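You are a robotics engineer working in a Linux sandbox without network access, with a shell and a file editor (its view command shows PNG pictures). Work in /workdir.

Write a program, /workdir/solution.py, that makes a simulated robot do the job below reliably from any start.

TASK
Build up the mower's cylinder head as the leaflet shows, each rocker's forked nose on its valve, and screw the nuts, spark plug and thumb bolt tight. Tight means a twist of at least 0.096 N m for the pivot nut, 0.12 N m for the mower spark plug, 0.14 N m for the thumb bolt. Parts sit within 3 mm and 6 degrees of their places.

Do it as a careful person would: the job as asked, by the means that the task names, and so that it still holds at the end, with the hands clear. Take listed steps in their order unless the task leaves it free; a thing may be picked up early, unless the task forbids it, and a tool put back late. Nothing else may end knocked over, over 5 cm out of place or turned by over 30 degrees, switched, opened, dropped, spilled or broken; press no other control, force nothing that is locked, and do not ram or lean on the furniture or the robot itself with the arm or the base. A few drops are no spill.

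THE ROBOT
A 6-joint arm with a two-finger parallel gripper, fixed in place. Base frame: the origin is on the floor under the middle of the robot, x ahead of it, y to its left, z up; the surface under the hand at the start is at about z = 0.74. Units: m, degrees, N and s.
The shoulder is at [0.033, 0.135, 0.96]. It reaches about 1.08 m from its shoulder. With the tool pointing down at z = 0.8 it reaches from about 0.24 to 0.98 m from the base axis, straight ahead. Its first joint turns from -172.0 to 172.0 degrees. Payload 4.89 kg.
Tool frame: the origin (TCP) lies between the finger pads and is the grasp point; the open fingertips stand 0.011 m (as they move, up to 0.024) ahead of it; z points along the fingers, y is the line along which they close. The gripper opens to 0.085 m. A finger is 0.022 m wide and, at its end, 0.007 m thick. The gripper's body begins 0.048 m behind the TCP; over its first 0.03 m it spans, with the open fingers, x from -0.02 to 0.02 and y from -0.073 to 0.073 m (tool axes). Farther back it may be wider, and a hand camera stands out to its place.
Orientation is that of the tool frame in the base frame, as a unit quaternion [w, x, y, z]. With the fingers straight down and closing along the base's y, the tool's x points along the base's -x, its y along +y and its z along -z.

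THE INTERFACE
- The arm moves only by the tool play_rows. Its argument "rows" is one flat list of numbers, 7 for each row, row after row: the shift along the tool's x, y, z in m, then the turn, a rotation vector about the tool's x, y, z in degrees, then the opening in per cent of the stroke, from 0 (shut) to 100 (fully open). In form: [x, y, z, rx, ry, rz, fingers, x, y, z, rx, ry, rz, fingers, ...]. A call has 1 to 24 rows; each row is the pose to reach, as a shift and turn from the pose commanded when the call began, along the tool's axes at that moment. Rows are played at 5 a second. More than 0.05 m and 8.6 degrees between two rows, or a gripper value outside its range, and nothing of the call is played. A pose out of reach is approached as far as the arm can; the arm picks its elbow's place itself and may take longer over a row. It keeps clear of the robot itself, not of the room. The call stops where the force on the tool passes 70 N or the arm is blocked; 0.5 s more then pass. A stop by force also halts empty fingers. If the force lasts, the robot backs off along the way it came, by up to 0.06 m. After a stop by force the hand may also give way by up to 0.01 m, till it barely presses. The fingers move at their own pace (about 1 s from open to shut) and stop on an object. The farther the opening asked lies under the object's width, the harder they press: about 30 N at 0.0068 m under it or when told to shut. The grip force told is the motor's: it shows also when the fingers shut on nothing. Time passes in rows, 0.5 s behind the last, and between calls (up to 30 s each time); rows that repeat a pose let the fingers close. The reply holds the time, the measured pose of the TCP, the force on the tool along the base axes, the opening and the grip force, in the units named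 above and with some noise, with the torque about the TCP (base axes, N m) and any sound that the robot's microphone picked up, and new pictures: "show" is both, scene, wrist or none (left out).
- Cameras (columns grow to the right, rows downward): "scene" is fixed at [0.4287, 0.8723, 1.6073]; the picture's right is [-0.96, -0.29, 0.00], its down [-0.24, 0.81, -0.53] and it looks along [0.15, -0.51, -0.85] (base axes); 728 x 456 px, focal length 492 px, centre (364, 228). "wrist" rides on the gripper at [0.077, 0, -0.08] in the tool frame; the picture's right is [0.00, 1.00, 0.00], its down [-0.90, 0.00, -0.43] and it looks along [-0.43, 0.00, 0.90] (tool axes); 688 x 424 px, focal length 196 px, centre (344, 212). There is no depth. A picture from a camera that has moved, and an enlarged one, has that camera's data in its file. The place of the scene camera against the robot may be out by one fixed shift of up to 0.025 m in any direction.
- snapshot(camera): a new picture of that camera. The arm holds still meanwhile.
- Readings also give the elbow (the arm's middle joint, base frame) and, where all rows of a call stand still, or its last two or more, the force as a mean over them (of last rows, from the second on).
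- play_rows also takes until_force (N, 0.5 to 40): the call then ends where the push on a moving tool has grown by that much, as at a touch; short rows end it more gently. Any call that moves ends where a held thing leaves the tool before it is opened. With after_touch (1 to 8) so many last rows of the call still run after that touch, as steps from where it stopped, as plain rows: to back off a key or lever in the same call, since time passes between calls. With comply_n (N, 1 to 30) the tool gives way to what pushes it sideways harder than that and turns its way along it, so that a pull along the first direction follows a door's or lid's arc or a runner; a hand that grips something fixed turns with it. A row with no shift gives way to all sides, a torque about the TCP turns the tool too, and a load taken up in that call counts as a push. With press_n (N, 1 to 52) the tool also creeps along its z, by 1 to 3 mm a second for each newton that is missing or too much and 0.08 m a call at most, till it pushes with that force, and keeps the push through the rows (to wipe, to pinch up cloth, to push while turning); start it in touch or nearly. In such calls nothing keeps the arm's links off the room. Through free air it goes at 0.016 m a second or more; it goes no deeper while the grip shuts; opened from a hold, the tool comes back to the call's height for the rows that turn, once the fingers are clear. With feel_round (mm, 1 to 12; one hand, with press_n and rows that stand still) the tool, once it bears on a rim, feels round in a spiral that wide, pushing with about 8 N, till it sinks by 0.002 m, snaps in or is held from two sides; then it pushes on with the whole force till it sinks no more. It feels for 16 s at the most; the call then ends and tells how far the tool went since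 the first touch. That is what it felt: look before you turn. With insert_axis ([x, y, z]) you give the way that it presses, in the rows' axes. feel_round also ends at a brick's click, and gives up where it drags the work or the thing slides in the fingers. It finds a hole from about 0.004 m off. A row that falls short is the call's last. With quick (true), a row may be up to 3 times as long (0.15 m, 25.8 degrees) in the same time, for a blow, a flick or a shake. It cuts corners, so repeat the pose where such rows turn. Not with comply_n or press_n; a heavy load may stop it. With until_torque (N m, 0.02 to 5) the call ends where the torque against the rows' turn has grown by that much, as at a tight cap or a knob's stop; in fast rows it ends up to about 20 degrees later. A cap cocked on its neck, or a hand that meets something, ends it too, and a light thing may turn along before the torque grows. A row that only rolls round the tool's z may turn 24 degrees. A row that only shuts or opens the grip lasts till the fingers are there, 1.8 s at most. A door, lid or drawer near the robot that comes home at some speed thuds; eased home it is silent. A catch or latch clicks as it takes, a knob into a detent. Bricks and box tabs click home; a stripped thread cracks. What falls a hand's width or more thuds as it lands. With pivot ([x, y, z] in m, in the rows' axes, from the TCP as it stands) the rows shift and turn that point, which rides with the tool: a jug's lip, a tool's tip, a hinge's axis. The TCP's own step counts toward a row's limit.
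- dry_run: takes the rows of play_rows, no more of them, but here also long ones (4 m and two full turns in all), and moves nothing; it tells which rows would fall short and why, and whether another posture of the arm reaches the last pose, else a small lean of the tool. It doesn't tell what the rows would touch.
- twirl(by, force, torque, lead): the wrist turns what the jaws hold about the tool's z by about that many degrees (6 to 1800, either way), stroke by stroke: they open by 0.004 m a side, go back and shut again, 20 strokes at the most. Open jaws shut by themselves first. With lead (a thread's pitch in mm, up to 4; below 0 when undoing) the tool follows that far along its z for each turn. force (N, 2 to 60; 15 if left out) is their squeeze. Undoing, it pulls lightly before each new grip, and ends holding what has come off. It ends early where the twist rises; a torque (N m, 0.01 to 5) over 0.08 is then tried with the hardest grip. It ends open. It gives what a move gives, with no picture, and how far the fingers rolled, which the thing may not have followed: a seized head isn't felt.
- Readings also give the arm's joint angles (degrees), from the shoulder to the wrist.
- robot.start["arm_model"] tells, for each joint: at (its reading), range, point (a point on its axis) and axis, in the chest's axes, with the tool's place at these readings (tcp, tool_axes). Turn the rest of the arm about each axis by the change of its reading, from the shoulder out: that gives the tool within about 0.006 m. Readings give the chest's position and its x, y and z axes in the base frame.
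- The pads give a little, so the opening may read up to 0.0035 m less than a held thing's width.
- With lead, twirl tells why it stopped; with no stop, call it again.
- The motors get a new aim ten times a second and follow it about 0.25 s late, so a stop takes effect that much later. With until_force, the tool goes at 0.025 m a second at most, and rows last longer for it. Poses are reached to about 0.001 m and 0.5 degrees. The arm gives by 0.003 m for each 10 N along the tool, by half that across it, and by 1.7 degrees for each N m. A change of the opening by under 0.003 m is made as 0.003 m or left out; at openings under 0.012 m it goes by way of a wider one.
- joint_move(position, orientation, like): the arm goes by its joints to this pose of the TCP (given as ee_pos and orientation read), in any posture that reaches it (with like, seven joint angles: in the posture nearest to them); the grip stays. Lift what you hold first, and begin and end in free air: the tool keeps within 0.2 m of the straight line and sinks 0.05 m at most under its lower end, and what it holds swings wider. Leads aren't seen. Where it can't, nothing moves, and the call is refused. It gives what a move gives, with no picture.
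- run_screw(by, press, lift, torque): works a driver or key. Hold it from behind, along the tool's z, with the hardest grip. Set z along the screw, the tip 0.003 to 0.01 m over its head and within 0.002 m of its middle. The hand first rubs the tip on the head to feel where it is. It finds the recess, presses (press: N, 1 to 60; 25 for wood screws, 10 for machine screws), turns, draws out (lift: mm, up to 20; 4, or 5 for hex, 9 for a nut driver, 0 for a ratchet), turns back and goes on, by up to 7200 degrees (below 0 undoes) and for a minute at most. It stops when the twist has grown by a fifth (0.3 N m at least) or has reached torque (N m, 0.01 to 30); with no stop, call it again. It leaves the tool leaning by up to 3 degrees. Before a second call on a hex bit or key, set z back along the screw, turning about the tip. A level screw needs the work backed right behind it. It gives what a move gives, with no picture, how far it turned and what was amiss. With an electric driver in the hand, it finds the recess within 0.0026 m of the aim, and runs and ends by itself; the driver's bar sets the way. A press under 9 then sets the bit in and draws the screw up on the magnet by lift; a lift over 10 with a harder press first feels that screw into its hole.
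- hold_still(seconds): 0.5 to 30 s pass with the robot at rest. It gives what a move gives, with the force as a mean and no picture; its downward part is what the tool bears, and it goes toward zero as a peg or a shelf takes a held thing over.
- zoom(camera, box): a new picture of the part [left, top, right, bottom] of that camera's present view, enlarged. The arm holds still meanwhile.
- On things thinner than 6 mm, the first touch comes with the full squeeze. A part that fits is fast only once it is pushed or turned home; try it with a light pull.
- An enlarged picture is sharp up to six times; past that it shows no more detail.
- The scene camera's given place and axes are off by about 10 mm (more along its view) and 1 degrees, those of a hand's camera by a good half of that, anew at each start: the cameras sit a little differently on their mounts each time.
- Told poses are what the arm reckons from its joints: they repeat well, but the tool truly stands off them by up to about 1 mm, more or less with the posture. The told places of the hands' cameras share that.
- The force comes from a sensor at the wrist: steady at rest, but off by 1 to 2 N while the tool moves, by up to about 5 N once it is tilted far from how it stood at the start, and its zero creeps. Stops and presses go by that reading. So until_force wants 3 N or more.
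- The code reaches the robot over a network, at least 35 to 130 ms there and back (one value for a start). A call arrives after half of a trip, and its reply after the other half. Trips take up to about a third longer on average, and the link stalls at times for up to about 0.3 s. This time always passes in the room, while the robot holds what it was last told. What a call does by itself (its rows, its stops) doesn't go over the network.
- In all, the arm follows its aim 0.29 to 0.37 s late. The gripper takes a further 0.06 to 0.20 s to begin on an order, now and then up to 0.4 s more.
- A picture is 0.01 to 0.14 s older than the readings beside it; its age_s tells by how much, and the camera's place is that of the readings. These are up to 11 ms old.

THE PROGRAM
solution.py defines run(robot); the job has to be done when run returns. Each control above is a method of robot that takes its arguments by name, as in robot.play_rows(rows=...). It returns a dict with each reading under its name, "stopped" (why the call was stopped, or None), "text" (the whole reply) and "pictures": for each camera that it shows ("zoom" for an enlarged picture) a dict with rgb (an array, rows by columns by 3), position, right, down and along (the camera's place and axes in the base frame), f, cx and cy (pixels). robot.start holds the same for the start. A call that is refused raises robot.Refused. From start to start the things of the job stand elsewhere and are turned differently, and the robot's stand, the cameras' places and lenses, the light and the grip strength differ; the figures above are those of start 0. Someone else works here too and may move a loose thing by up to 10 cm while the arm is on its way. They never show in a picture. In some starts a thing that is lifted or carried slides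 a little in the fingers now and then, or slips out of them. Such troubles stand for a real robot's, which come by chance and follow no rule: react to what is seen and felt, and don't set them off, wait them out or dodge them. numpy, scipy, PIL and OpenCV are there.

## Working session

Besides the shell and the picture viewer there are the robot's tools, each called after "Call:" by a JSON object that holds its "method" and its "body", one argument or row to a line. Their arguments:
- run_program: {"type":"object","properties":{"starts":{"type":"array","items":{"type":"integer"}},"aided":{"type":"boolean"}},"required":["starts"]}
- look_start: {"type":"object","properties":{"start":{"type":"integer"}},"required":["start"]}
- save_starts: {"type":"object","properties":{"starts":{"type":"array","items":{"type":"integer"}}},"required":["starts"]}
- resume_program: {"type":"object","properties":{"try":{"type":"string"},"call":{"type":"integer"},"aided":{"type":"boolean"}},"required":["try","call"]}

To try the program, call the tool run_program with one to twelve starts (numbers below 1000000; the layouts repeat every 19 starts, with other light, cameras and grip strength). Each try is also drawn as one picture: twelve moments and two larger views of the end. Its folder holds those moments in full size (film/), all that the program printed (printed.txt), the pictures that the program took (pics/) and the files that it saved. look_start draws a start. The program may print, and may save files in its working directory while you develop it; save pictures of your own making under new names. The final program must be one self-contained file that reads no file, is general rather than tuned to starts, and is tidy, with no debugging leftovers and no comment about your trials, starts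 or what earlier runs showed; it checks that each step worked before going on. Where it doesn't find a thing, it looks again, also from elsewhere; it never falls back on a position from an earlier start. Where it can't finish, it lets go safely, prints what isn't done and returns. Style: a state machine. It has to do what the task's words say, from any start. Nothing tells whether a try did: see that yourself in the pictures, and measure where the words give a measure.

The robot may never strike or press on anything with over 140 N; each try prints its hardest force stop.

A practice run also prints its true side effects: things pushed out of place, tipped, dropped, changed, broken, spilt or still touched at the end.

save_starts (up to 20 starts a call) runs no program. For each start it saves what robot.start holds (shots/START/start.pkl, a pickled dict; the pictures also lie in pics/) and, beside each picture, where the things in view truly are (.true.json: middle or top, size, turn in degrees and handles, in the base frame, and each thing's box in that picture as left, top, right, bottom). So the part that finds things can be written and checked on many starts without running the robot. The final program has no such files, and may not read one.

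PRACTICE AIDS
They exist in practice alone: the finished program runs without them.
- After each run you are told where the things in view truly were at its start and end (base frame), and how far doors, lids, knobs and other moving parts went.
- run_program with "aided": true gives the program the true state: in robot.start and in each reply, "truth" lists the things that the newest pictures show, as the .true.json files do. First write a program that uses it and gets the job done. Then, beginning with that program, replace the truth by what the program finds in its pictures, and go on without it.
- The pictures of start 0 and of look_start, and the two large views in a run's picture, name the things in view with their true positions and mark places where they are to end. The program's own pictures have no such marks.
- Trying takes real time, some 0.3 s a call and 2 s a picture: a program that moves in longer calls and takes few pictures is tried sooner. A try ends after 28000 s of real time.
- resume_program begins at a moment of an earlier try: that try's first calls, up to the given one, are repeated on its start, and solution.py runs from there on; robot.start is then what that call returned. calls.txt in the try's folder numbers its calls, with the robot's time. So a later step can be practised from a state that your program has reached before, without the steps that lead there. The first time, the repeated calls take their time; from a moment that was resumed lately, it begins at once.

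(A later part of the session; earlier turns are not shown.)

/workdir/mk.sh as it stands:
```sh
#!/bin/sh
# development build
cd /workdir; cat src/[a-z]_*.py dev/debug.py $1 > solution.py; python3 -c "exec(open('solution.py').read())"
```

```bash
cd /workdir && cat dev/debug.py dev/state.py dev/t_mock.py dev/t_rod2.py dev/lib.py dev/show.py dev/ed.py; ls runs; ls runs/013_start66
```

```text
# ---- development only
import pickle, time
np.set_printoptions(precision=2,suppress=True,linewidth=200)
SIGHT_TEST=True
LOG=[]; TEXT=[]
import builtins
def print(*a,**k):
    if '__MOCK__' in globals(): return builtins.print(*a,**k)
    s=' '.join(str(x) for x in a); TEXT.append(s)
    if s[0] not in ' [' and not s.startswith('done') and sum(t[0] not in ' [' and not t.startswith('done') for t in TEXT)<8: builtins.print(s)
def note(*a,view=None,items=()):
    print('  .',*[round(float(x),2) if isinstance(x,(float,np.floating)) else x for x in a],*([f'#{len(LOG)}'] if view is not None else []),flush=True)
    if view is not None:
        for v in view if isinstance(view,list) else [view]:
            LOG.append(dict(tag=' '.join(str(x) for x in a[:2])[:22],jpg=cv2.imencode('.png',v.rgb)[1] if '__MOCK__' in globals() else int(v.rgb.sum(dtype=np.int64)),f=v.f,centre=v.centre,C=v.pose,
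                screens=[(shape_name(s),T,m) for s,T,m in v.screens],items=[(shape_name(s),T) for s,T in items]))
def shape_name(s):
    for k in('GASKET','ROD','ROCKER','NUT','PLUG','COVER','BOLT'):
        if globals()[k].shape is s: return k+'.shape'
    if s is HEAD: return 'HEAD'
    if s is BOARD: return 'BOARD'
    return f'hand_shape({round(2*np.abs(s.pieces[0].corners[:,1]).min())})[0]'
USUAL={"joints allow a turn about the tool's z of",'stopped','text','time','ee_pos','orientation','force','mean force','wrist_torque','width','grip_force','joint angles','elbow','chest position','chest axes','pictures','truth'}
def note_reply(r):
    odd={k:v for k,v in r.items() if k not in USUAL and 'stopped in row' not in k}
    if odd or r['stopped'] and 'touch' not in r['stopped'] and 'grown' not in r['stopped']: print('  ! t',r['time'],r['stopped'],odd)
def note_trouble(e):
    import traceback
    if isinstance(e,ValueError): print(traceback.format_exc())
TRUTH={}
NAMES={'gasket':'gasket','push rod':'push rod','rocker':'rocker','nut':'nut','spark plug':'plug','cover':'valve cover','thumb bolt':'bolt'}
def note_truth(job,kind,T):
    tr=[t for t in TRUTH.get('last',[]) if NAMES[kind.name] in t['name']]
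    if tr:
        F=job.arm.frame; mid=apply(T,kind.shape.middle); t=min(tr,key=lambda t:norm(apply(inverse(F),1000*np.array(t['centre']))-mid))
        note('    truth - mine',(apply(inverse(F),1000*np.array(t['centre']))-mid).round(1),'tilt',t['tilt'],round(angle(T[:3,2],UP)),'yaw',round(wrap(t['yaw']-heading((F@T)[:3,0]))))
class Spy:
    def __init__(s,r): s.r=r
    def __getattr__(s,n):
        f=getattr(s.r,n)
        if n not in('zoom','snapshot'): return f
        def g(**k):
            r=f(**k); TRUTH['last']=r.get('truth') or []; return r
        return g
def run(robot):
    job=Job(Spy(robot))
    for name in('find_bench','survey','choose','locate','pick','set_down','insert','find_head','sight_rod','screw','check','recover','finish'):
        def wrap_state(f,name=name):
            def g():
                if name in('choose','recover','finish','survey'): print(f'[{name}]',job.steps[0][0].name if job.steps else '',flush=True)
                return f()
            g.__name__=name; return g
        setattr(job,name,wrap_state(getattr(job,name)))
    if SIGHT_TEST:
        pick=job.pick
        def pick2():
            nxt=pick()
            if job.cell.held is not None and job.kind is ROD and len(job.steps)==9:
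                h=job.cell.held; c=at(*rod_ends(h.pose)[0][:3,3]); a=5.*(1 if int(job.arm.frame[0,3])%2 else -1); h.pose=c@turn('y',a)@inverse(c)@h.pose; note('INJECTED',a)
            return nxt
        pick2.__name__='pick'; job.pick=pick2
    try: job.run()
    finally:
        if '__MOCK__' not in globals(): pickle.dump(LOG,open('log.pkl','wb')); open('notes.txt','w').write('\n'.join(TEXT)+'\n')
    return job
exec(open('/workdir/dev/show.py').read()); exec(open('/workdir/dev/debug.py').read()); exec(open('/workdir/dev/mock.py').read())
KINDS={k+'.shape':globals()[k] for k in('GASKET','ROD','ROCKER','NUT','PLUG','COVER','BOLT')}
def cell_from(run,i,done,opening=85.3):
    """cell as it was at log entry i (a board-frame view), with so many steps done"""
    L=load_log('/workdir/runs/'+run); l=L[i]; m=Mock(int(run.split('start')[1])%19); c=Cell(m); S=l['screens']
    c.head.pose=[T for s,T,_ in S if s=='HEAD'][0]; c.board.pose=[T for s,T,_ in S if s=='BOARD'][0]; c.arm.frame=m.H@inverse(c.head.pose)
    c.seated=STEPS[:done]; th=[Thing(eval(s),T,KINDS[s]) for s,T,_ in S[3:]]; c.loose=th[:len(th)-done]
    c.arm.pose=c.arm.aim=S[0][1]; c.arm.opening=c.arm.width=opening
    return c,L
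def why(self,goal):
    arm,obs=self.arm,self.obstacles(); room=lambda T,o=obs:self.clearance(T,arm.opening,o,self.held,0)
    ends=[(T,max(-4,room(T))) for T in (arm.aim,goal)]
    print('ends',[(T[:3,3].round(),T[2,:3].round(2),round(r,1),None if arm.joints(T,0) is None else arm.joints(T,0).round()) for T,r in ends])
    for way in self.ways(goal):
        for k,T in enumerate(T for a,b in zip([arm.aim]+way,way) for T in between(a,b,16,5)):
            w=min(2,*(r-1+.01*norm(T[:3,3]-e[:3,3]) for e,r in ends))
            if room(T)<w: print(k,T[:3,3].round(),round(room(T),1),round(w,1),None if arm.joints(T,0) is None else arm.joints(T,0).round(),[i for i,o in enumerate(obs) if room(T,[o])<w][:2]); break
        else: print('free'); return
"""t_mock.py layout[:seed[:scatter[:drop]]] ...   (-q: quiet)"""
exec(open('/workdir/dev/lib.py').read()); exec(open('/workdir/dev/debug.py').read()); exec(open('/workdir/dev/mock.py').read())
import io,contextlib,traceback
quiet='-q' in sys.argv
for a in [x for x in sys.argv[1:] if x[0]!='-']:
    p=[float(x) for x in a.split(':')]+[0,0,0]; t=time.time(); LOG.clear()
    m=Mock(int(p[0]),int(p[1]),bool(p[2]),drop=p[3]); buf=io.StringIO()
    try:
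        with contextlib.redirect_stdout(buf if quiet else sys.stdout): run(m)
    except Exception: traceback.print_exc()
    open(f'/workdir/v/mock_{a}.txt','w').write(buf.getvalue())
    print(a,'LEFT' if m.verdict() else 'ok',m.verdict(),f'{time.time()-t:.0f}s calls {m.calls} pics {m.pics}',[l for l in buf.getvalue().split('\n') if l and l[0] not in ' [' and not l.startswith('done')][:8],sorted(set(n for n in m.notes if 'set down' not in n))[:6],flush=True)
pickle.dump(LOG,open('/workdir/v/log.pkl','wb'))
exec(open('/workdir/dev/show.py').read())
FLIP=at(z=88)@turn('x',180); ims=[]
for run in ('012_start39','012_start21','012_start41','012_start38','011_start21'):
    if not os.path.exists(f'/workdir/runs/{run}/log.pkl'): continue
    L=load_log('/workdir/runs/'+run)
    for tag in ('located push','check push'):
      idx=[i for i,l in enumerate(L) if l['tag'].startswith(tag)][::2]
      for i in idx[:3]:
        vs=[logview(L[i]),logview(L[i+1])]; T=L[i]['items'][0][1]
        if abs(T[2,2])<.9: continue
        E=T@FLIP if T[2,2]>0 else T
        E=placed(DOWNWARD,(*E[:2,3],91 if tag[0]=='l' else 109.7))
        one=lambda E,v: search(ROD_END,[E],[v],7,(2,2,.01,.5,.5,.1),9,hold=(.001,.001,1000))
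        R=[one(E,v) for v in vs]; null=[max(one(at(dx,dy)@E,v)[0] for dx,dy in((15,0),(-15,0),(0,-15))) for v in vs]
        print(run[-2:],tag[:5],i,[(round(sc,2),*(F[:2,3]-E[:2,3]).round(1).tolist()) for sc,F in R],'null',np.round(null,2))
        for v,(_,F) in zip(vs,R):
            c=v.project(apply(F,ROD_END.middle))*2; im=np.pad(overlay(v,[(ROD_END,F)],2),((200,200),(200,200),(0,0))); x,y=(c+200).astype(int); ims.append(im[y-50:y+50,x-50:x+50])
sheet(ims,'/workdir/v/a.png',12)
import os
os.environ.update(OMP_NUM_THREADS="1",OPENBLAS_NUM_THREADS="1")
import glob,pickle,sys,time,json
for _f in sorted(glob.glob('/workdir/src/[a-z]_*.py')): exec(compile(open(_f).read(),_f,'exec'))
np.set_printoptions(precision=2,suppress=True,linewidth=200)
exec(open('/workdir/dev/draw.py').read())
__MOCK__=True
cv2.setNumThreads(1)
"""show.py folder i,j,k cols scale [raw]"""
exec(open('/workdir/dev/lib.py').read())
import os
def load_log(folder):
    L=pickle.load(open(folder+'/log.pkl','rb'))
    if L and isinstance(L[0]['jpg'],int):
        ix=f'/tmp/ix_{os.path.basename(folder)}.pkl'
        if not os.path.exists(ix): pickle.dump({int(cv2.imread(f).sum(dtype=np.int64)):f for f in glob.glob(folder+'/pics/*.png')},open(ix,'wb'))
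        ix=pickle.load(open(ix,'rb'))
        for l in L: l['file']=ix.get(l['jpg'])
    return L
def logview(l):
    rgb=cv2.imread(l['file'])[...,::-1].copy() if 'file' in l else cv2.imdecode(l['jpg'],1)
    return View(dict(rgb=rgb,f=l['f'],cx=l['centre'][0]+.5,cy=l['centre'][1]+.5),l['C'],[(eval(s),T,m) for s,T,m in l['screens']])
if len(sys.argv)>4 and 'show.py' in sys.argv[0]:
    L=load_log(sys.argv[1]); idx=[int(i) for i in sys.argv[2].split(',')]
    sheet([overlay(logview(L[i]),[(eval(s),T) for s,T in L[i]['items']] if len(sys.argv)<6 else [],float(sys.argv[4]),f"{i} {L[i]['tag']}") for i in idx],'/workdir/v/a.png',int(sys.argv[3]))
def sub(path, old, new, n=1):
    path='/workdir/'+path
    s=open(path).read(); assert s.count(old)>=1, (path, old); open(path,'w').write(s.replace(old,new) if n==0 else s.replace(old,new,n))
def cut(path, a, b, new):
    """replace from the start of a up to (not including) b"""
    path='/workdir/'+path
    s=open(path).read(); i=s.index(a); j=s.index(b,i+1) if b else len(s); open(path,'w').write(s[:i]+new+s[j:])
002_start0
003_start2
004_start1
005_start1
006_start0
006_start1
008_start2
009_start1
009_start3
009_start7
009_start8
010_start19
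010_start20
010_start22
010_start24
010_start26
010_start27
010_start30
010_start31
010_start32
010_start34
011_start21
012_start21
012_start38
012_start39
012_start41
013_start57
013_start58
013_start61
013_start62
013_start63
013_start64
013_start65
013_start66
calls.txt
film
film.png
log.pkl
notes.txt
pics
printed.txt
solution.py
```

```bash
cd /workdir && cat dev/mock.py
```

```text
"""Offline stand-in for the robot: kinematic moves, flat-shaded pictures, crude grasping. Use after dev/lib.py."""
from scipy.spatial.transform import Rotation as Rot
COL=dict(board=(105,118,124),table=(100,138,118),rack=(225,175,115),head=(165,165,170),base=(55,70,100),gasket=(72,165,99),rod=(150,152,160),rocker=(185,155,66),
         nut=(52,53,57),plug=(215,220,218),cover=(50,51,54),bolt=(225,95,40),hand=(28,28,27),steel=(140,140,138),dark=(50,50,55))
GASKET_ON_RAILS=at(-250,35,9)
def faces_of(piece):
    if not hasattr(piece,'_f'):
        F=[]
        for pl in piece.planes:
            on=piece.corners[np.abs(piece.corners@pl[:3]+pl[3])<2e-2]
            if len(on)<3: continue
            c=on.mean(0); a=unit(on[0]-c); b=np.cross(pl[:3],a); F.append((pl[:3],on[np.argsort(np.arctan2((on-c)@b,(on-c)@a))]))
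        piece._f=F
    return piece._f
def render(items,C,f,cx,cy,W,H,rng):
    ss=2; f*=ss; cx=cx*ss-.5; cy=cy*ss-.5; W*=ss; H*=ss
    inv=np.zeros((H,W),np.float32); im=np.full((H,W,3),150,np.float32)
    for polys,T in items:
        M=inverse(C)@T
        for n,P,col in polys:
            p=apply(M,P); nc=M[:3,:3]@n; d=nc@p[0]
            if d>=-1e-6: continue
            if p[:,2].min()<8:
                q=[]
                for a,b in zip(p,np.roll(p,-1,0)):
                    if a[2]>=8: q.append(a)
                    if (a[2]>=8)!=(b[2]>=8): q.append(a+(b-a)*(8-a[2])/(b[2]-a[2]))
                if len(q)<3: continue
                p=np.array(q)
            u=f*p[:,:2]/p[:,2:]+(cx,cy); lo=np.clip(np.floor(u.min(0)),0,(W,H)).astype(int); hi=np.clip(np.ceil(u.max(0))+1,0,(W,H)).astype(int)
            if (hi<=lo).any(): continue
            X=np.arange(lo[0],hi[0],dtype=np.float32)[None]; Y=np.arange(lo[1],hi[1],dtype=np.float32)[:,None]
            if len(u)>8 or np.abs(u).max()<6000:
                m=np.zeros((hi[1]-lo[1],hi[0]-lo[0]),np.uint8); cv2.fillConvexPoly(m,np.round((u-lo)*16).astype(np.int32),1,8,4); m=m>0
            else:
                m=np.ones((hi[1]-lo[1],hi[0]-lo[0]),bool); s=np.sign(np.sum(u[:,0]*np.roll(u[:,1],-1)-u[:,1]*np.roll(u[:,0],-1)))
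                for a,b in zip(u,np.roll(u,-1,0)): m&=s*((b[0]-a[0])*(Y-a[1])-(b[1]-a[1])*(X-a[0]))>=0
            iz=(nc[0]*(X-cx)/f+nc[1]*(Y-cy)/f+nc[2])/d
            sl=np.s_[lo[1]:hi[1],lo[0]:hi[0]]; m&=iz>inv[sl]; inv[sl][m]=iz[m]
            nw=T[:3,:3]@n; im[sl][m]=np.array(col)*(0.62+0.33*nw[2]+0.13*nw[0]+0.08*nw[1])
    im=cv2.resize(im,None,fx=1/ss,fy=1/ss,interpolation=cv2.INTER_AREA)
    return np.clip(cv2.GaussianBlur(im,(0,0),.6)+rng.normal(0,1.2,im.shape),0,255).astype(np.uint8)
def polys(shape,col,special={},holes=()):
    out=[(n,P,COL[special.get(i,col)]) for i,p in enumerate(shape.pieces) for n,P in faces_of(p)]
    for r,z,x,y,s in holes: out.append((np.array([0,0,s*1.]),np.c_[ring(r,20,x,y),np.full(20,z+s*.03)],(18,18,18) if col in('nut','cover') else (60,60,60)))
    return out
LOOKS=dict(gasket=(gasket_shape(),{},[(2.9,z,0,y,s) for y in(-53,53) for z,s in((2,1),(0,-1))]),rod=(rod_shape(),{},[]),rocker=(rocker_shape(),{3:'dark'},[(5.45,10.15,0,0,1),(5.45,0,0,0,-1)]),
  nut=(nut_shape(),{},[(4.6,6.33,0,0,1),(4.6,-6.33,0,0,-1)]),plug=(plug_shape(),{0:'steel',1:'steel',2:'steel',5:'steel'},[]),cover=(cover_shape(),{},[(3.6,63.5,0,0,1)]),bolt=(bolt_shape(),{0:'steel',1:'steel'},[]))
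POLYS={k:polys(S,k,sp,h) for k,(S,sp,h) in LOOKS.items()}
POLYS['board']=polys(BOARD,'board',{1:'rack',2:'rack',3:'rack'},[(4,30,x,-90,1) for x in(165,210,325)])
POLYS['table']=polys(Shape([box(-700,700,-200,500,-50,-12)],spacing=0),'table')
POLYS['head']=polys(HEAD,'head',{2:'base',8:'dark',10:'dark',11:'dark',17:'dark',19:'dark',20:'dark'},[(5.3,100,0,0,1),(8.45,78,88,0,1),(5,78,-26,-24,1),(5,78,26,-24,1)])
SEATS=dict(gasket=[at(z=84)],rod=[at(x,-24,21.7) for x in(-26,26)],rocker=[at(x,-3,106) for x in(-26,26)],nut=[at(x,-3,122.5) for x in(-26,26)],plug=[at(88,0,78)],cover=[at(z=86)],bolt=[at(z=91.4)])
RIDE=dict(nut=8.5,plug=8.,bolt=7.)
def settle_dir(S,u):
    com=S.middle; P=S.corners[ConvexHull(S.corners).vertices]-com; rng=np.random.default_rng(0); h=lambda u:(-P@u.T).max(0)
    for step in (.05,)*60+(.01,)*25+(.002,)*25:
        c=unit(u+step*unit(rng.normal(size=(60,3)))); k=h(c).argmin()
        if h(c)[k]<h(u[None])[0]: u=c[k]
    return u
def align(u,v): return np.block([[Rot.align_vectors([v],[u])[0].as_matrix(),np.zeros((3,1))],[np.zeros((1,3)),1]])
class Body:
    def __init__(s,name,T): s.name,s.T,s.S,s.seat,s.tight=name,T,LOOKS[name][0],None,False
class Mock:
    class Refused(Exception): pass
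    def __init__(s,layout,seed=0,scatter=False,verbose=True,drop=0.):
        s.rng=np.random.default_rng(seed); st=pickle.load(open(f'/workdir/shots/{layout}/start.pkl','rb')); s.st=st; s.verbose=verbose; s.drop=drop
        tr=list({(t['name'],tuple(t['centre'])):t for c in('scene','wrist') for t in json.load(open(f'/workdir/shots/{layout}/pics/000_{c}.true.json'))['things']}.values())
        g=[t for t in tr if 'gasket' in t['name']][0]; s.B=B=at(*(1000*np.array(g['centre'])))@turn('z',g['yaw'])@at(250,-35,-10); s.H=B@HEAD_ON_BOARD
        s.kin=Kinematics(st); q=st['orientation']; s.T=at(*(1000*np.array(st['ee_pos']))); s.T[:3,:3]=Rot.from_quat(q[1:]+q[:1]).as_matrix()
        s.mount=inverse(s.T)@camera_pose(st['pictures']['wrist']); s.D=from_vector(s.rng.normal(size=6)*(3,4,4,.4,.4,.4))
        s.bodies=[Body('gasket',B@GASKET_ON_RAILS),Body('plug',B@at(265,-90,30))]+[Body('rod',B@at(x,-91,3)@turn('x',-3)) for x in ROD_HOLES]
        for t in tr:
            n=next((k for k in('rocker','nut','bolt') if k in t['name']),'cover' if 'valve' in t['name'] else None)
            if n:
                R=turn('z',t['yaw'])@turn('y',t['tilt']) if n!='nut' or not t['tilt'] else turn('z',t['yaw'])@turn('y',90)
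                b=Body(n,placed(R,1000*np.array(t['centre']))@at(*-LOOKS[n][0].middle)); s.bodies.append(b)
                if n=='bolt' or t['tilt']: s.land(b,keep=True)
        if scatter:
            s.bodies=s.bodies[:4]
            for n in('cover','bolt','rocker','rocker','nut','nut'): s.bodies.append(Body(n,np.eye(4))); s.scatter(s.bodies[-1])
        s.width=85.3; s.held=None; s.t=0; s.calls=0; s.pics=0; s.notes=[]
        s.start=dict(st); s.start['pictures']=dict(scene=st['pictures']['scene'],wrist=s.shot(None)); s.start['truth']=tr
    def scatter(s,b,near=None):
        while True:
            p=np.r_[s.rng.uniform(-390,390),s.rng.uniform(-165,140),20] if near is None else np.r_[apply(inverse(s.B),near)[:2]+s.rng.uniform(-70,70,2),20]
            if b.name=='cover' and near is None: p=np.r_[s.rng.uniform(195,335),s.rng.uniform(0,105),20]
            if p[1]<-165 or p[1]>150 or abs(p[0])>400: continue
            R=turn('z',s.rng.uniform(0,360))
            if b.name in('bolt','rod','plug') or b.name in('nut','rocker') and s.rng.random()<.4: R=R@from_vector(np.r_[0,0,0,s.rng.normal(size=3)*90])
            b.T=s.B@placed(R,p)@at(*-b.S.middle); s.land(b); P=apply(b.T,b.S.points[::2]); L=apply(inverse(s.B),P)
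            on=(np.abs(L[:,:2])<(369,134.5)).all(1)
            others=[(HEAD,s.H),(Shape(BOARD.pieces[1:],spacing=0),s.B)]+[(o.S,o.T) for o in s.bodies if o is not b]
            if (on.all() or not on.any() or b.name=='cover') and norm(apply(b.T,b.S.middle)[:2])<(985 if b.name=='cover' else 1000) and min(S.distance(apply(inverse(T),P)).min() for S,T in others)>12 and norm(apply(inverse(s.B@GASKET_ON_RAILS),apply(b.T,b.S.middle))[:2])>60: return
    def land(s,b,keep=False):
        if not keep:
            u=b.T[2,:3]; b.T=placed(b.T@align(settle_dir(b.S,u),u),[0,0,0])@at(*-b.S.middle)+np.c_[np.zeros((4,3)),np.r_[apply(b.T,b.S.middle),0]]
        L=apply(inverse(s.B)@b.T,np.vstack([b.S.corners,b.S.points])); floor=np.where((np.abs(L[:,:2])<(369,134.5)).all(1),0,-12); b.T=at(z=(floor-L[:,2]).max())@b.T
    def note(s,*a):
        s.notes.append(' '.join(map(str,a)))
        if s.verbose: print('   [mock]',*a)
    def shot(s,box_):
        p=s.st['pictures']['wrist']; H,W=p['rgb'].shape[:2]; f,cx,cy=p['f'],p['cx'],p['cy']; s.pics+=1
        if box_ is not None: k=W/(box_[2]-box_[0]); f,cx,cy=f*k,(cx-box_[0])*k,(cy-box_[1])*k
        hs=hand_shape(round(s.width))[0]; C=s.T@s.mount
        items=[(POLYS['table'],s.B),(POLYS['board'],s.B),(POLYS['head'],s.H),(polys(Shape(hs.pieces[:4],spacing=0),'hand'),s.T)]+[(POLYS[b.name],b.T) for b in s.bodies]
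        return dict(rgb=render(items,C@s.D,f,cx,cy,W,H,s.rng),position=C[:3,3]/1000,right=C[:3,0],down=C[:3,1],along=C[:3,2],f=f,cx=cx,cy=cy)
    def snapshot(s,camera): return dict(pictures={camera:s.shot(None) if camera=='wrist' else s.st['pictures']['scene']})
    def zoom(s,camera,box): return dict(pictures=dict(zoom=s.shot(box)))
    def reply(s,stopped=None,text='',**k):
        s.calls+=1; q=Rot.from_matrix(s.T[:3,:3]).as_quat()
        return {'stopped':stopped,'text':text,'time':s.t,'ee_pos':(s.T[:3,3]/1000).round(4).tolist(),'orientation':np.roll(q,1).round(3).tolist(),'force':[0,0,0.],'mean force':[0,0,0.],'wrist_torque':[0,0,0.],'width':s.width/1000,'grip_force':0,**k}
    def hold_still(s,seconds): s.t+=seconds; return s.reply()
    def seat_of(s,b):
        for Z in SEATS[b.name]:
            Z=s.H@Z; P=b.T@(at(z=88)@turn('x',180) if b.name=='rod' and b.T[2,2]<0 else at(z=2)@turn('x',180) if b.name=='gasket' and b.T[2,2]<0 else turn('x',180) if b.name=='nut' and b.T[2,2]<0 else np.eye(4))
            e=inverse(Z)@P; yaw=wrap(heading(e[:,0]),dict(gasket=180,cover=180,rocker=360).get(b.name,1e-6))
            if norm(e[:2,3])<1.5 and angle(e[:3,2],UP)<6 and abs(yaw)<5 and e[2,3]<70: return Z,e[2,3]
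        return None,0
    def set_opening(s,w):
        if s.held is not None:
            if w>s.width+1: b=s.held[0]; s.held=None; s.width=w; s.let_go(b)
            return
        if w<s.width:
            for b in s.bodies:
                P=apply(inverse(s.T)@b.T,np.vstack([surface_points(p,1.5) for p in b.S.pieces])) if norm(b.T[:3,3]-s.T[:3,3])<130 else np.zeros((0,3))
                P=P[(np.abs(P[:,1])<s.width/2+.5)&(np.abs(P[:,0])<11)&(P[:,2]>-14)]
                if len(P): P=P[P[:,2]<fingertip(np.ptp(P[:,1]))]
                if len(P)>3 and np.ptp(P[:,1])+3*(b.name=='plug')>w:
                    s.width=np.ptp(P[:,1]); s.width=24. if b.name=='plug' and 19<s.width<25 else s.width; mid=(P[:,1].max()+P[:,1].min())/2
                    if abs(mid)>1.5: s.note('off-centre grasp',b.name,round(mid,1))
                    if b.seat is None: b.T=s.T@at(y=-mid)@inverse(s.T)@b.T
                    s.held=(b,inverse(s.T)@b.T); return
        s.width=w
    def let_go(s,b):
        Z,h=s.seat_of(b)
        if Z is not None:
            b.seat=Z; rest=min(h,RIDE.get(b.name,0)) if b.name in RIDE else 0
            if h-rest>3: s.note(b.name,'let go',round(h-rest,1),'above its rest')
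            b.T=at(z=rest-h)@b.T
        elif b.name in('rod','plug') and abs(apply(inverse(s.B),b.T[:3,3])[1]+90)<6 and b.T[2,2]>.98: pass
        else:
            z=apply(b.T,b.S.middle)[2]; b.seat=None; s.land(b); s.note(b.name,'set down, fell',round(z-apply(b.T,b.S.middle)[2],1),'up',b.T[2,:3].round(2))
    def depth(s):
        _,P,pad=hand_shape(round(s.width)); P=apply(s.T,P); out=[]
        solids=[('board',BOARD,s.B),('table',TABLE,s.B),('head',HEAD,s.H)]+[(b.name,b.S,b.T) for b in s.bodies if s.held is None or b is not s.held[0]]
        for n,S,T in solids: out.append((Thing(S,T).clearance(P,0*pad),'hand-'+n))
        if s.held:
            b=s.held[0]; Z,h=s.seat_of(b)
            if Z is not None: out.append((h-(RIDE.get(b.name,0) if not hasattr(b,'run') else h),b.name+'-seat'))
            elif not(b.name in('rod','plug') and abs(apply(inverse(s.B),b.T[:3,3])[1]+90)<6):
                P=apply(b.T,np.vstack([b.S.corners,b.S.points]))
                for n,S,T in solids: out.append((Thing(S,T).clearance(P,np.zeros(len(P)))+.5,b.name+'-'+n))
        return min(out)
    def move(s,T):
        s.T=T
        if s.held: s.held[0].T=T@s.held[1]
    def play_rows(s,rows,until_force=None,press_n=None,insert_axis=None,**k):
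        rows=np.array(rows).reshape(-1,7); assert 1<=len(rows)<=24 and np.isfinite(rows).all(); T0=s.T; prev=np.eye(4)
        for r in rows:
            M=from_vector(np.r_[1000*r[:3],r[3:6]]); v=to_vector(inverse(prev)@M); prev=M
            if norm(v[:3])>50 or norm(v[3:])>8.6 or not 0<=r[6]<=100: raise s.Refused(f'row too long {v}')
        for r in rows:
            T=T0@from_vector(np.r_[1000*r[:3],r[3:6]]); s.t+=.2
            if s.kin.joints(T,0) is None: s.note('out of reach'); return s.reply(text='out of reach')
            if not np.allclose(T,s.T,atol=1e-6):
                for U in between(s.T,T,.4 if until_force else 25):
                    back=s.T; s.move(U); d,what=s.depth()
                    if until_force and d<-.05 and U[2,3]<back[2,3]: s.move(back); (s.note('touch',what) if what.startswith('hand') else 0); return s.reply('touch')
                    if d<-1: s.note('COLLISION',what,round(d,1))
                if s.held and s.held[0].seat is not None and s.seat_of(s.held[0])[0] is None: s.held[0].seat=None
                if s.held and s.rng.random()<s.drop and s.held[0].seat is None:
                    b=s.held[0]; s.held=None; s.scatter(b,b.T[:3,3]); s.width=r[6]*.853; s.note(b.name,'SLIPPED OUT'); return s.reply('the held thing left the tool')
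            s.set_opening(r[6]*.853)
        if press_n:
            way=s.T[:3,:3]@unit(np.array(insert_axis or (0,0,1.)))
            for _ in range(30):
                back=s.T; s.move(at(*(.2*way))@s.T)
                if s.depth()[0]<-.05: s.move(back); break
        s.t+=.5; return s.reply()
    def twirl(s,by,force=15,torque=None,lead=0):
        s.set_opening(0); s.t+=60
        if s.held is None: s.note('twirl on nothing'); return s.reply(**{'fingers rolled':min(by,1000)})
        b=s.held[0]; Z,h=s.seat_of(b); b.run=1
        if Z is None or angle(-s.T[:3,2],UP)>4: s.note('BAD twirl'); way=0
        else: way=min(h,min(by,1000)/360*1.25)
        s.move(at(z=-way)@s.T); s.set_opening(s.width+9); b.tight=Z is not None and h-way<1e-3
        return s.reply('the twist at the wrist rose to the torque asked for' if b.tight else None,**{'fingers rolled':way/1.25*360})
    def verdict(s): return [b.name for b in s.bodies if b.seat is None or b.name in RIDE and not b.tight]
```

```bash
cd /workdir && sed -i 's/^SIGHT_TEST=True/SIGHT_TEST=False/' dev/debug.py && sh mk.sh && cat dev/draw.py && grep -n -E "^\[|survey|rod lead|slipped|left the|! t" runs/013_start66/notes.txt | head -50; python3 dev/show.py runs/013_start66 36,37,38,39,40,41,42,43 4 0.6 raw
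```

```text
def overlay(view,items,scale=1.0,label=None):
    im=cv2.resize(np.ascontiguousarray(view.rgb),None,fx=scale,fy=scale,interpolation=cv2.INTER_CUBIC if scale>=1 else cv2.INTER_AREA)
    im=(255*(im/255.)**0.7).astype(np.uint8)
    for (shape,T),col in zip(items,itertools.cycle([(255,0,0),(0,255,255),(255,0,255),(255,255,0)])):
        i=view.showing(shape,T)
        for u in (view.project(apply(T,shape.points[i]))+0.5)*scale-0.5:
            cv2.circle(im,tuple(int(round(x*16)) for x in u),10,col,-1,cv2.LINE_AA,4)
    if label: cv2.putText(im,label,(3,14),0,0.45,(255,255,0),1)
    return im
def sheet(ims,out,cols=2):
    h=max(i.shape[0] for i in ims);w=max(i.shape[1] for i in ims);r=(len(ims)+cols-1)//cols
    M=np.zeros((h*r,w*cols,3),np.uint8)
    for k,i in enumerate(ims): M[k//cols*h:k//cols*h+i.shape[0],k%cols*w:k%cols*w+i.shape[1]]=i
    cv2.imwrite(out,M[...,::-1])
def plot(curves,label='',W=220,H=130,xr=(-16,16)):
    im=np.full((H,W,3),255,np.uint8); cv2.rectangle(im,(0,0),(W-1,H-1),(0,0,0)); X=lambda x:(np.asarray(x)-xr[0])/(xr[1]-xr[0])*W
    cv2.line(im,(int(X(0)),0),(int(X(0)),H),(200,200,200)); cv2.line(im,(0,H//2),(W,H//2),(200,200,200))
    for (x,y),c in zip(curves,[(0,160,0),(0,0,255),(255,0,0),(0,0,0)]): cv2.polylines(im,[np.c_[X(x),H*(1-np.asarray(y))].astype(np.int32)],False,c,1,cv2.LINE_AA)
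    cv2.putText(im,label,(3,12),0,.4,(0,0,0),1); return im
2:[survey] gasket
3:  . survey #1
4:  . surveyed cover 0.8 [215.5   51.25  32.71] 0.3
5:  . surveyed thumb bolt 0.56 [  56.53 -111.37    1.47] 89.65
6:  . surveyed rocker 0.75 [-350.3    37.6     8.19] 4.95
7:  . surveyed rocker 0.72 [-171.    -59.45    7.28] 3.03
8:  . surveyed nut 0.68 [-54.36 -90.08   6.34] 6.6
9:  . surveyed nut 0.67 [-350.64  -77.      6.25] 0.99
10:[choose] gasket
21:  ! t 112.2 stopped in row 8: the force on the tool changed by as much as was asked; the commanded pose now lies on the row's line, as far along as the tool got {}
29:[choose] push rod
41:  ! t 167.0 stopped in row 6: the force on the tool changed by as much as was asked; the commanded pose now lies on the row's line, as far along as the tool got {}
57:[choose] push rod
63:  ! t 237.4 stopped in row 2: the held thing left the tool; the commanded pose is now the measured one {}
64:pick: the push rod slipped out
65:[recover] push rod
66:[survey] push rod
67:  . survey #36
68:  . surveyed cover 0.81 [215.17  51.27  32.69] 0.3
69:  . surveyed thumb bolt 0.56 [  56.34 -111.2     2.13] 90.71
70:  . surveyed rocker 0.77 [-350.49   37.75    7.22] 8.66
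71:  . surveyed rocker 0.72 [-170.79  -59.49    6.89] 3.62
72:  . surveyed nut 0.72 [-54.08 -89.93   6.81] 3.85
73:  . surveyed nut 0.69 [-350.67  -76.84    6.58] 2.61
74:  . rod lead 0.5 [-13.23   7.98  82.06] 0.5
75:  . surveyed push rod 0.9 [-17.57   4.39  81.45] 89.87
76:[choose] push rod
100:  ! t 398.6 stopped in row 5: the force on the tool changed by as much as was asked; the commanded pose now lies on the row's line, as far along as the tool got {}
108:[recover] push rod
109:[survey] push rod
110:  . survey #63
111:  . surveyed cover 0.74 [215.3   51.04  32.76] 0.11
112:  . surveyed thumb bolt 0.55 [  56.49 -111.36    4.61] 91.71
113:  . surveyed rocker 0.77 [-351.8    37.91    6.22] 20.22
114:  . surveyed rocker 0.49 [-171.68  -58.1    -4.56] 14.77
115:  . surveyed nut 0.79 [-53.5  -89.64   7.92] 2.19
116:  . surveyed nut 0.75 [-349.64  -77.67    6.66] 3.09
117:  . rod lead 0.51 [-208.13  -27.28    3.03] 0.52
118:  . surveyed push rod 0.91 [-212.43  -29.16    3.51] 90.57
119:[choose] push rod
134:[recover] push rod
135:[survey] push rod
136:  . survey #80
137:  . surveyed cover 0.82 [215.46  51.48  32.93] 0.26
138:  . surveyed thumb bolt 0.56 [  56.2  -111.25    2.35] 89.65
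139:  . surveyed rocker 0.78 [-350.19   37.69    7.91] 5.14
140:  . surveyed rocker 0.54 [-170.72  -59.56    7.42] 1.78
141:  . surveyed nut 0.73 [-53.95 -89.71   6.94] 3.05
142:  . surveyed nut 0.68 [-350.54  -77.07    6.6 ] 1.59
143:  . rod lead 0.67 [-208.59  -27.13    3.04] 0.65
```

View /workdir/v/a.png

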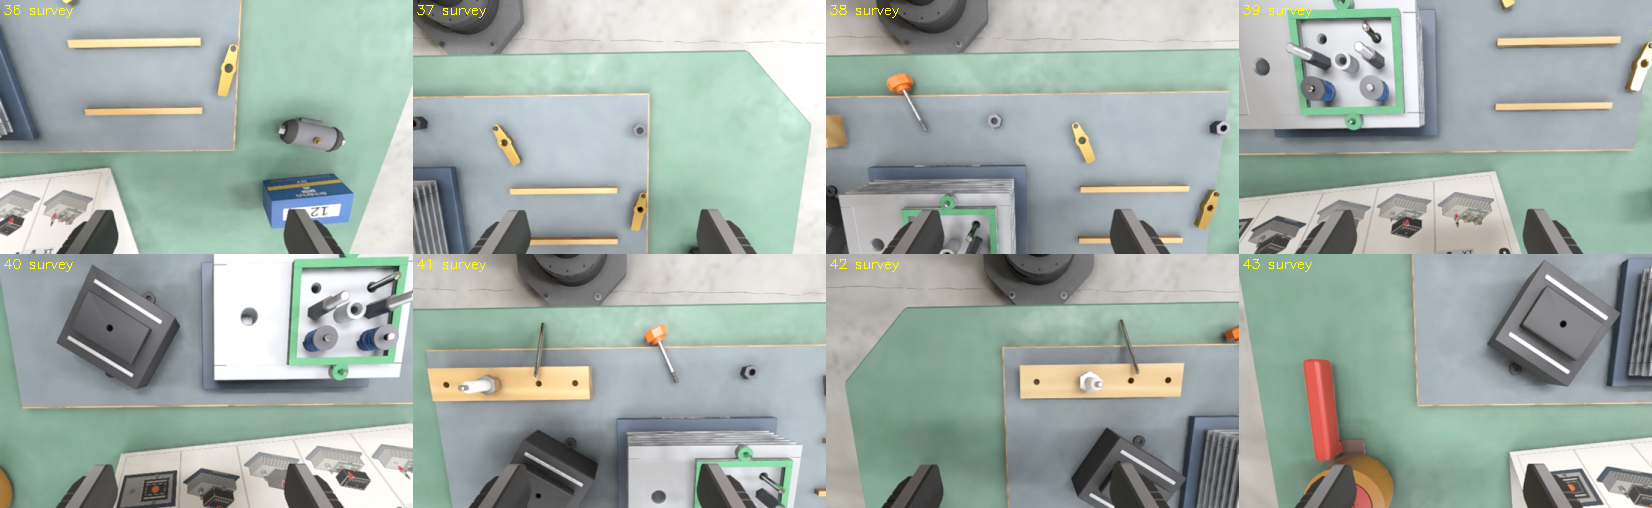

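```bash
cd /workdir && grep -n -E "^\[|survey #|rod|truth|slipped|left the|plan|set down" runs/013_start58/notes.txt | sed -n 8,75p | cut -c1-190; python3 dev/show.py runs/013_start58 32,33,34,35,43,44,45,46 4 0.6 raw
```

```text
24:  .     truth - mine [ 0.8 -0.6 -0.3] tilt 0 0 yaw 0
26:  .     truth - mine [ 0.9 -0.4 -0.6] tilt 0 0 yaw -180
29:[choose] push rod
30:  . located push rod 0.54 [139.2  -70.39  47.06] 2.88 #18
31:  .     truth - mine [-0.2  0.4 -0.1] tilt 3 3 yaw 0
32:  . plan True opening 20 up in tool [ 0.05  0.01 -1.  ] penalty 0.0 askew [0. 0. 0.]
36:  .     truth - mine [ 0.3  0.6 -0.2] tilt 3 3 yaw 0
39:  .     truth - mine [ 0.3  2.8 -0.3] tilt 5 0 yaw 0
44:  .     truth - mine [0.6 2.5 0.5] tilt 4 0 yaw 0
47:  ! t 190.4 stopped in row 6: the held thing left the tool; the commanded pose is now the measured one {}
49:[recover] push rod
50:[survey] push rod
51:  . survey #28
58:  . rod lead 0.59 [-276.12   10.32   11.79] 0.44
59:  . surveyed push rod 0.99 [-282.22   12.69   12.13] 90.12
60:[choose] push rod
61:  . located push rod 0.46 [-283.28   14.81    1.68] 90.12 #36
62:  .     truth - mine [426.3  49.2   1.3] tilt 90 90 yaw 90
63:  . plan False opening 20 up in tool [ 0. -0. -1.] penalty 1.4 askew [0. 0. 0.]
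66:  ! t 261.3 stopped in row 2: the held thing left the tool; the commanded pose is now the measured one {}
67:pick: the push rod slipped out
68:[recover] push rod
69:[survey] push rod
70:  . survey #39
77:  . rod lead 0.57 [144.62  68.81   2.99] 0.58
78:  . surveyed push rod 0.97 [144.19  65.19   3.96] 89.53
79:[choose] push rod
80:  . located push rod 0.46 [144.89  64.1    1.1 ] 89.89 #47
81:  .     truth - mine [-0.9  0.9  1.9] tilt 90 90 yaw 0
82:  . plan False opening 20 up in tool [-0. -0. -1.] penalty 1.4 askew [0. 0. 0.]
86:  .     truth - mine [-0.3 -0.8  2. ] tilt 90 90 yaw 0
88:  . set down -1.59 up in tool [ 0.09  0.   -1.  ] up in part [ 0. -1.  0.]
89:  . located push rod 0.46 [155.09 109.01   2.35] 90.66 #51
90:  .     truth - mine [-0.1 -1.   0.7] tilt 90 91 yaw 1
91:  . plan False opening 20 up in tool [ 0.01 -0.   -1.  ] penalty 1.4 askew [0. 0. 0.]
95:  .     truth - mine [ 0.3 -0.9  0.7] tilt 90 91 yaw 0
98:  . set down -1.18 up in tool [ 0.09  0.   -1.  ] up in part [ 0.   -1.    0.01]
99:  . located push rod 0.46 [154.31 109.14   2.6 ] 90.5 #55
100:  .     truth - mine [ 0.7 -1.1  0.4] tilt 90 91 yaw 1
101:  . plan False opening 20 up in tool [-0.01 -0.   -1.  ] penalty 1.4 askew [0. 0. 0.]
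105:  .     truth - mine [-0.5  0.1  0.8] tilt 90 90 yaw 0
108:  . set down -0.25 up in tool [ 0.04  0.   -1.  ] up in part [ 0.   -1.   -0.05]
109:  . located push rod 0.41 [153.65 110.01   0.85] 92.76 #59
110:  .     truth - mine [ 0.4 -1.   2.1] tilt 90 93 yaw 2
111:  . plan False opening 20 up in tool [ 0.05 -0.   -1.  ] penalty 1.4 askew [0. 0. 0.]
115:  .     truth - mine [-0.1 -0.3  2.7] tilt 90 93 yaw 0
118:  . set down -0.34 up in tool [ 0.09  0.   -1.  ] up in part [-0.   -1.    0.01]
119:  . located push rod 0.6 [155.71 110.16   3.4 ] 90.25 #63
120:  .     truth - mine [-0.7 -1.2 -0.4] tilt 90 90 yaw -1
121:  . plan True opening 13 up in tool [-0.26 -0.   -0.96] penalty 2.4 askew [0. 0. 0.]
125:[recover] push rod
126:[survey] push rod
127:  . survey #66
134:  . rod lead 0.65 [154.52 108.26   2.99] 0.44
135:  . surveyed push rod 1.05 [154.51 108.79   0.44] 89.87
136:[choose] push rod
137:  . located push rod 0.38 [155.72 107.13  -0.79] 89.39 #74
138:  .     truth - mine [-0.7  1.9  3.8] tilt 90 89 yaw -4
139:  . plan False opening 20 up in tool [ 0.03 -0.1  -0.99] penalty 3.7 askew [ 5.27 -0.06 -6.02]
141:  . located push rod 0.43 [157.47 109.49  -0.14] 89.61 #77
142:  .     truth - mine [-2.5 -0.5  3.1] tilt 90 90 yaw 1
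143:  . plan False opening 20 up in tool [ 0.04 -0.1  -0.99] penalty 2.4 askew [-5.78  0.04  5.53]
145:  . located push rod 0.45 [156.05 110.18   0.54] 90.52 #80
146:  .     truth - mine [-1.  -1.2  2.5] tilt 90 91 yaw -1
147:  . plan False opening 20 up in tool [ 0.11  0.1  -0.99] penalty 1.4 askew [-5.59 -0.05  5.72]
150:pick: the fingers did not close on the push rod
151:[recover] push rod
152:[survey] push rod
```

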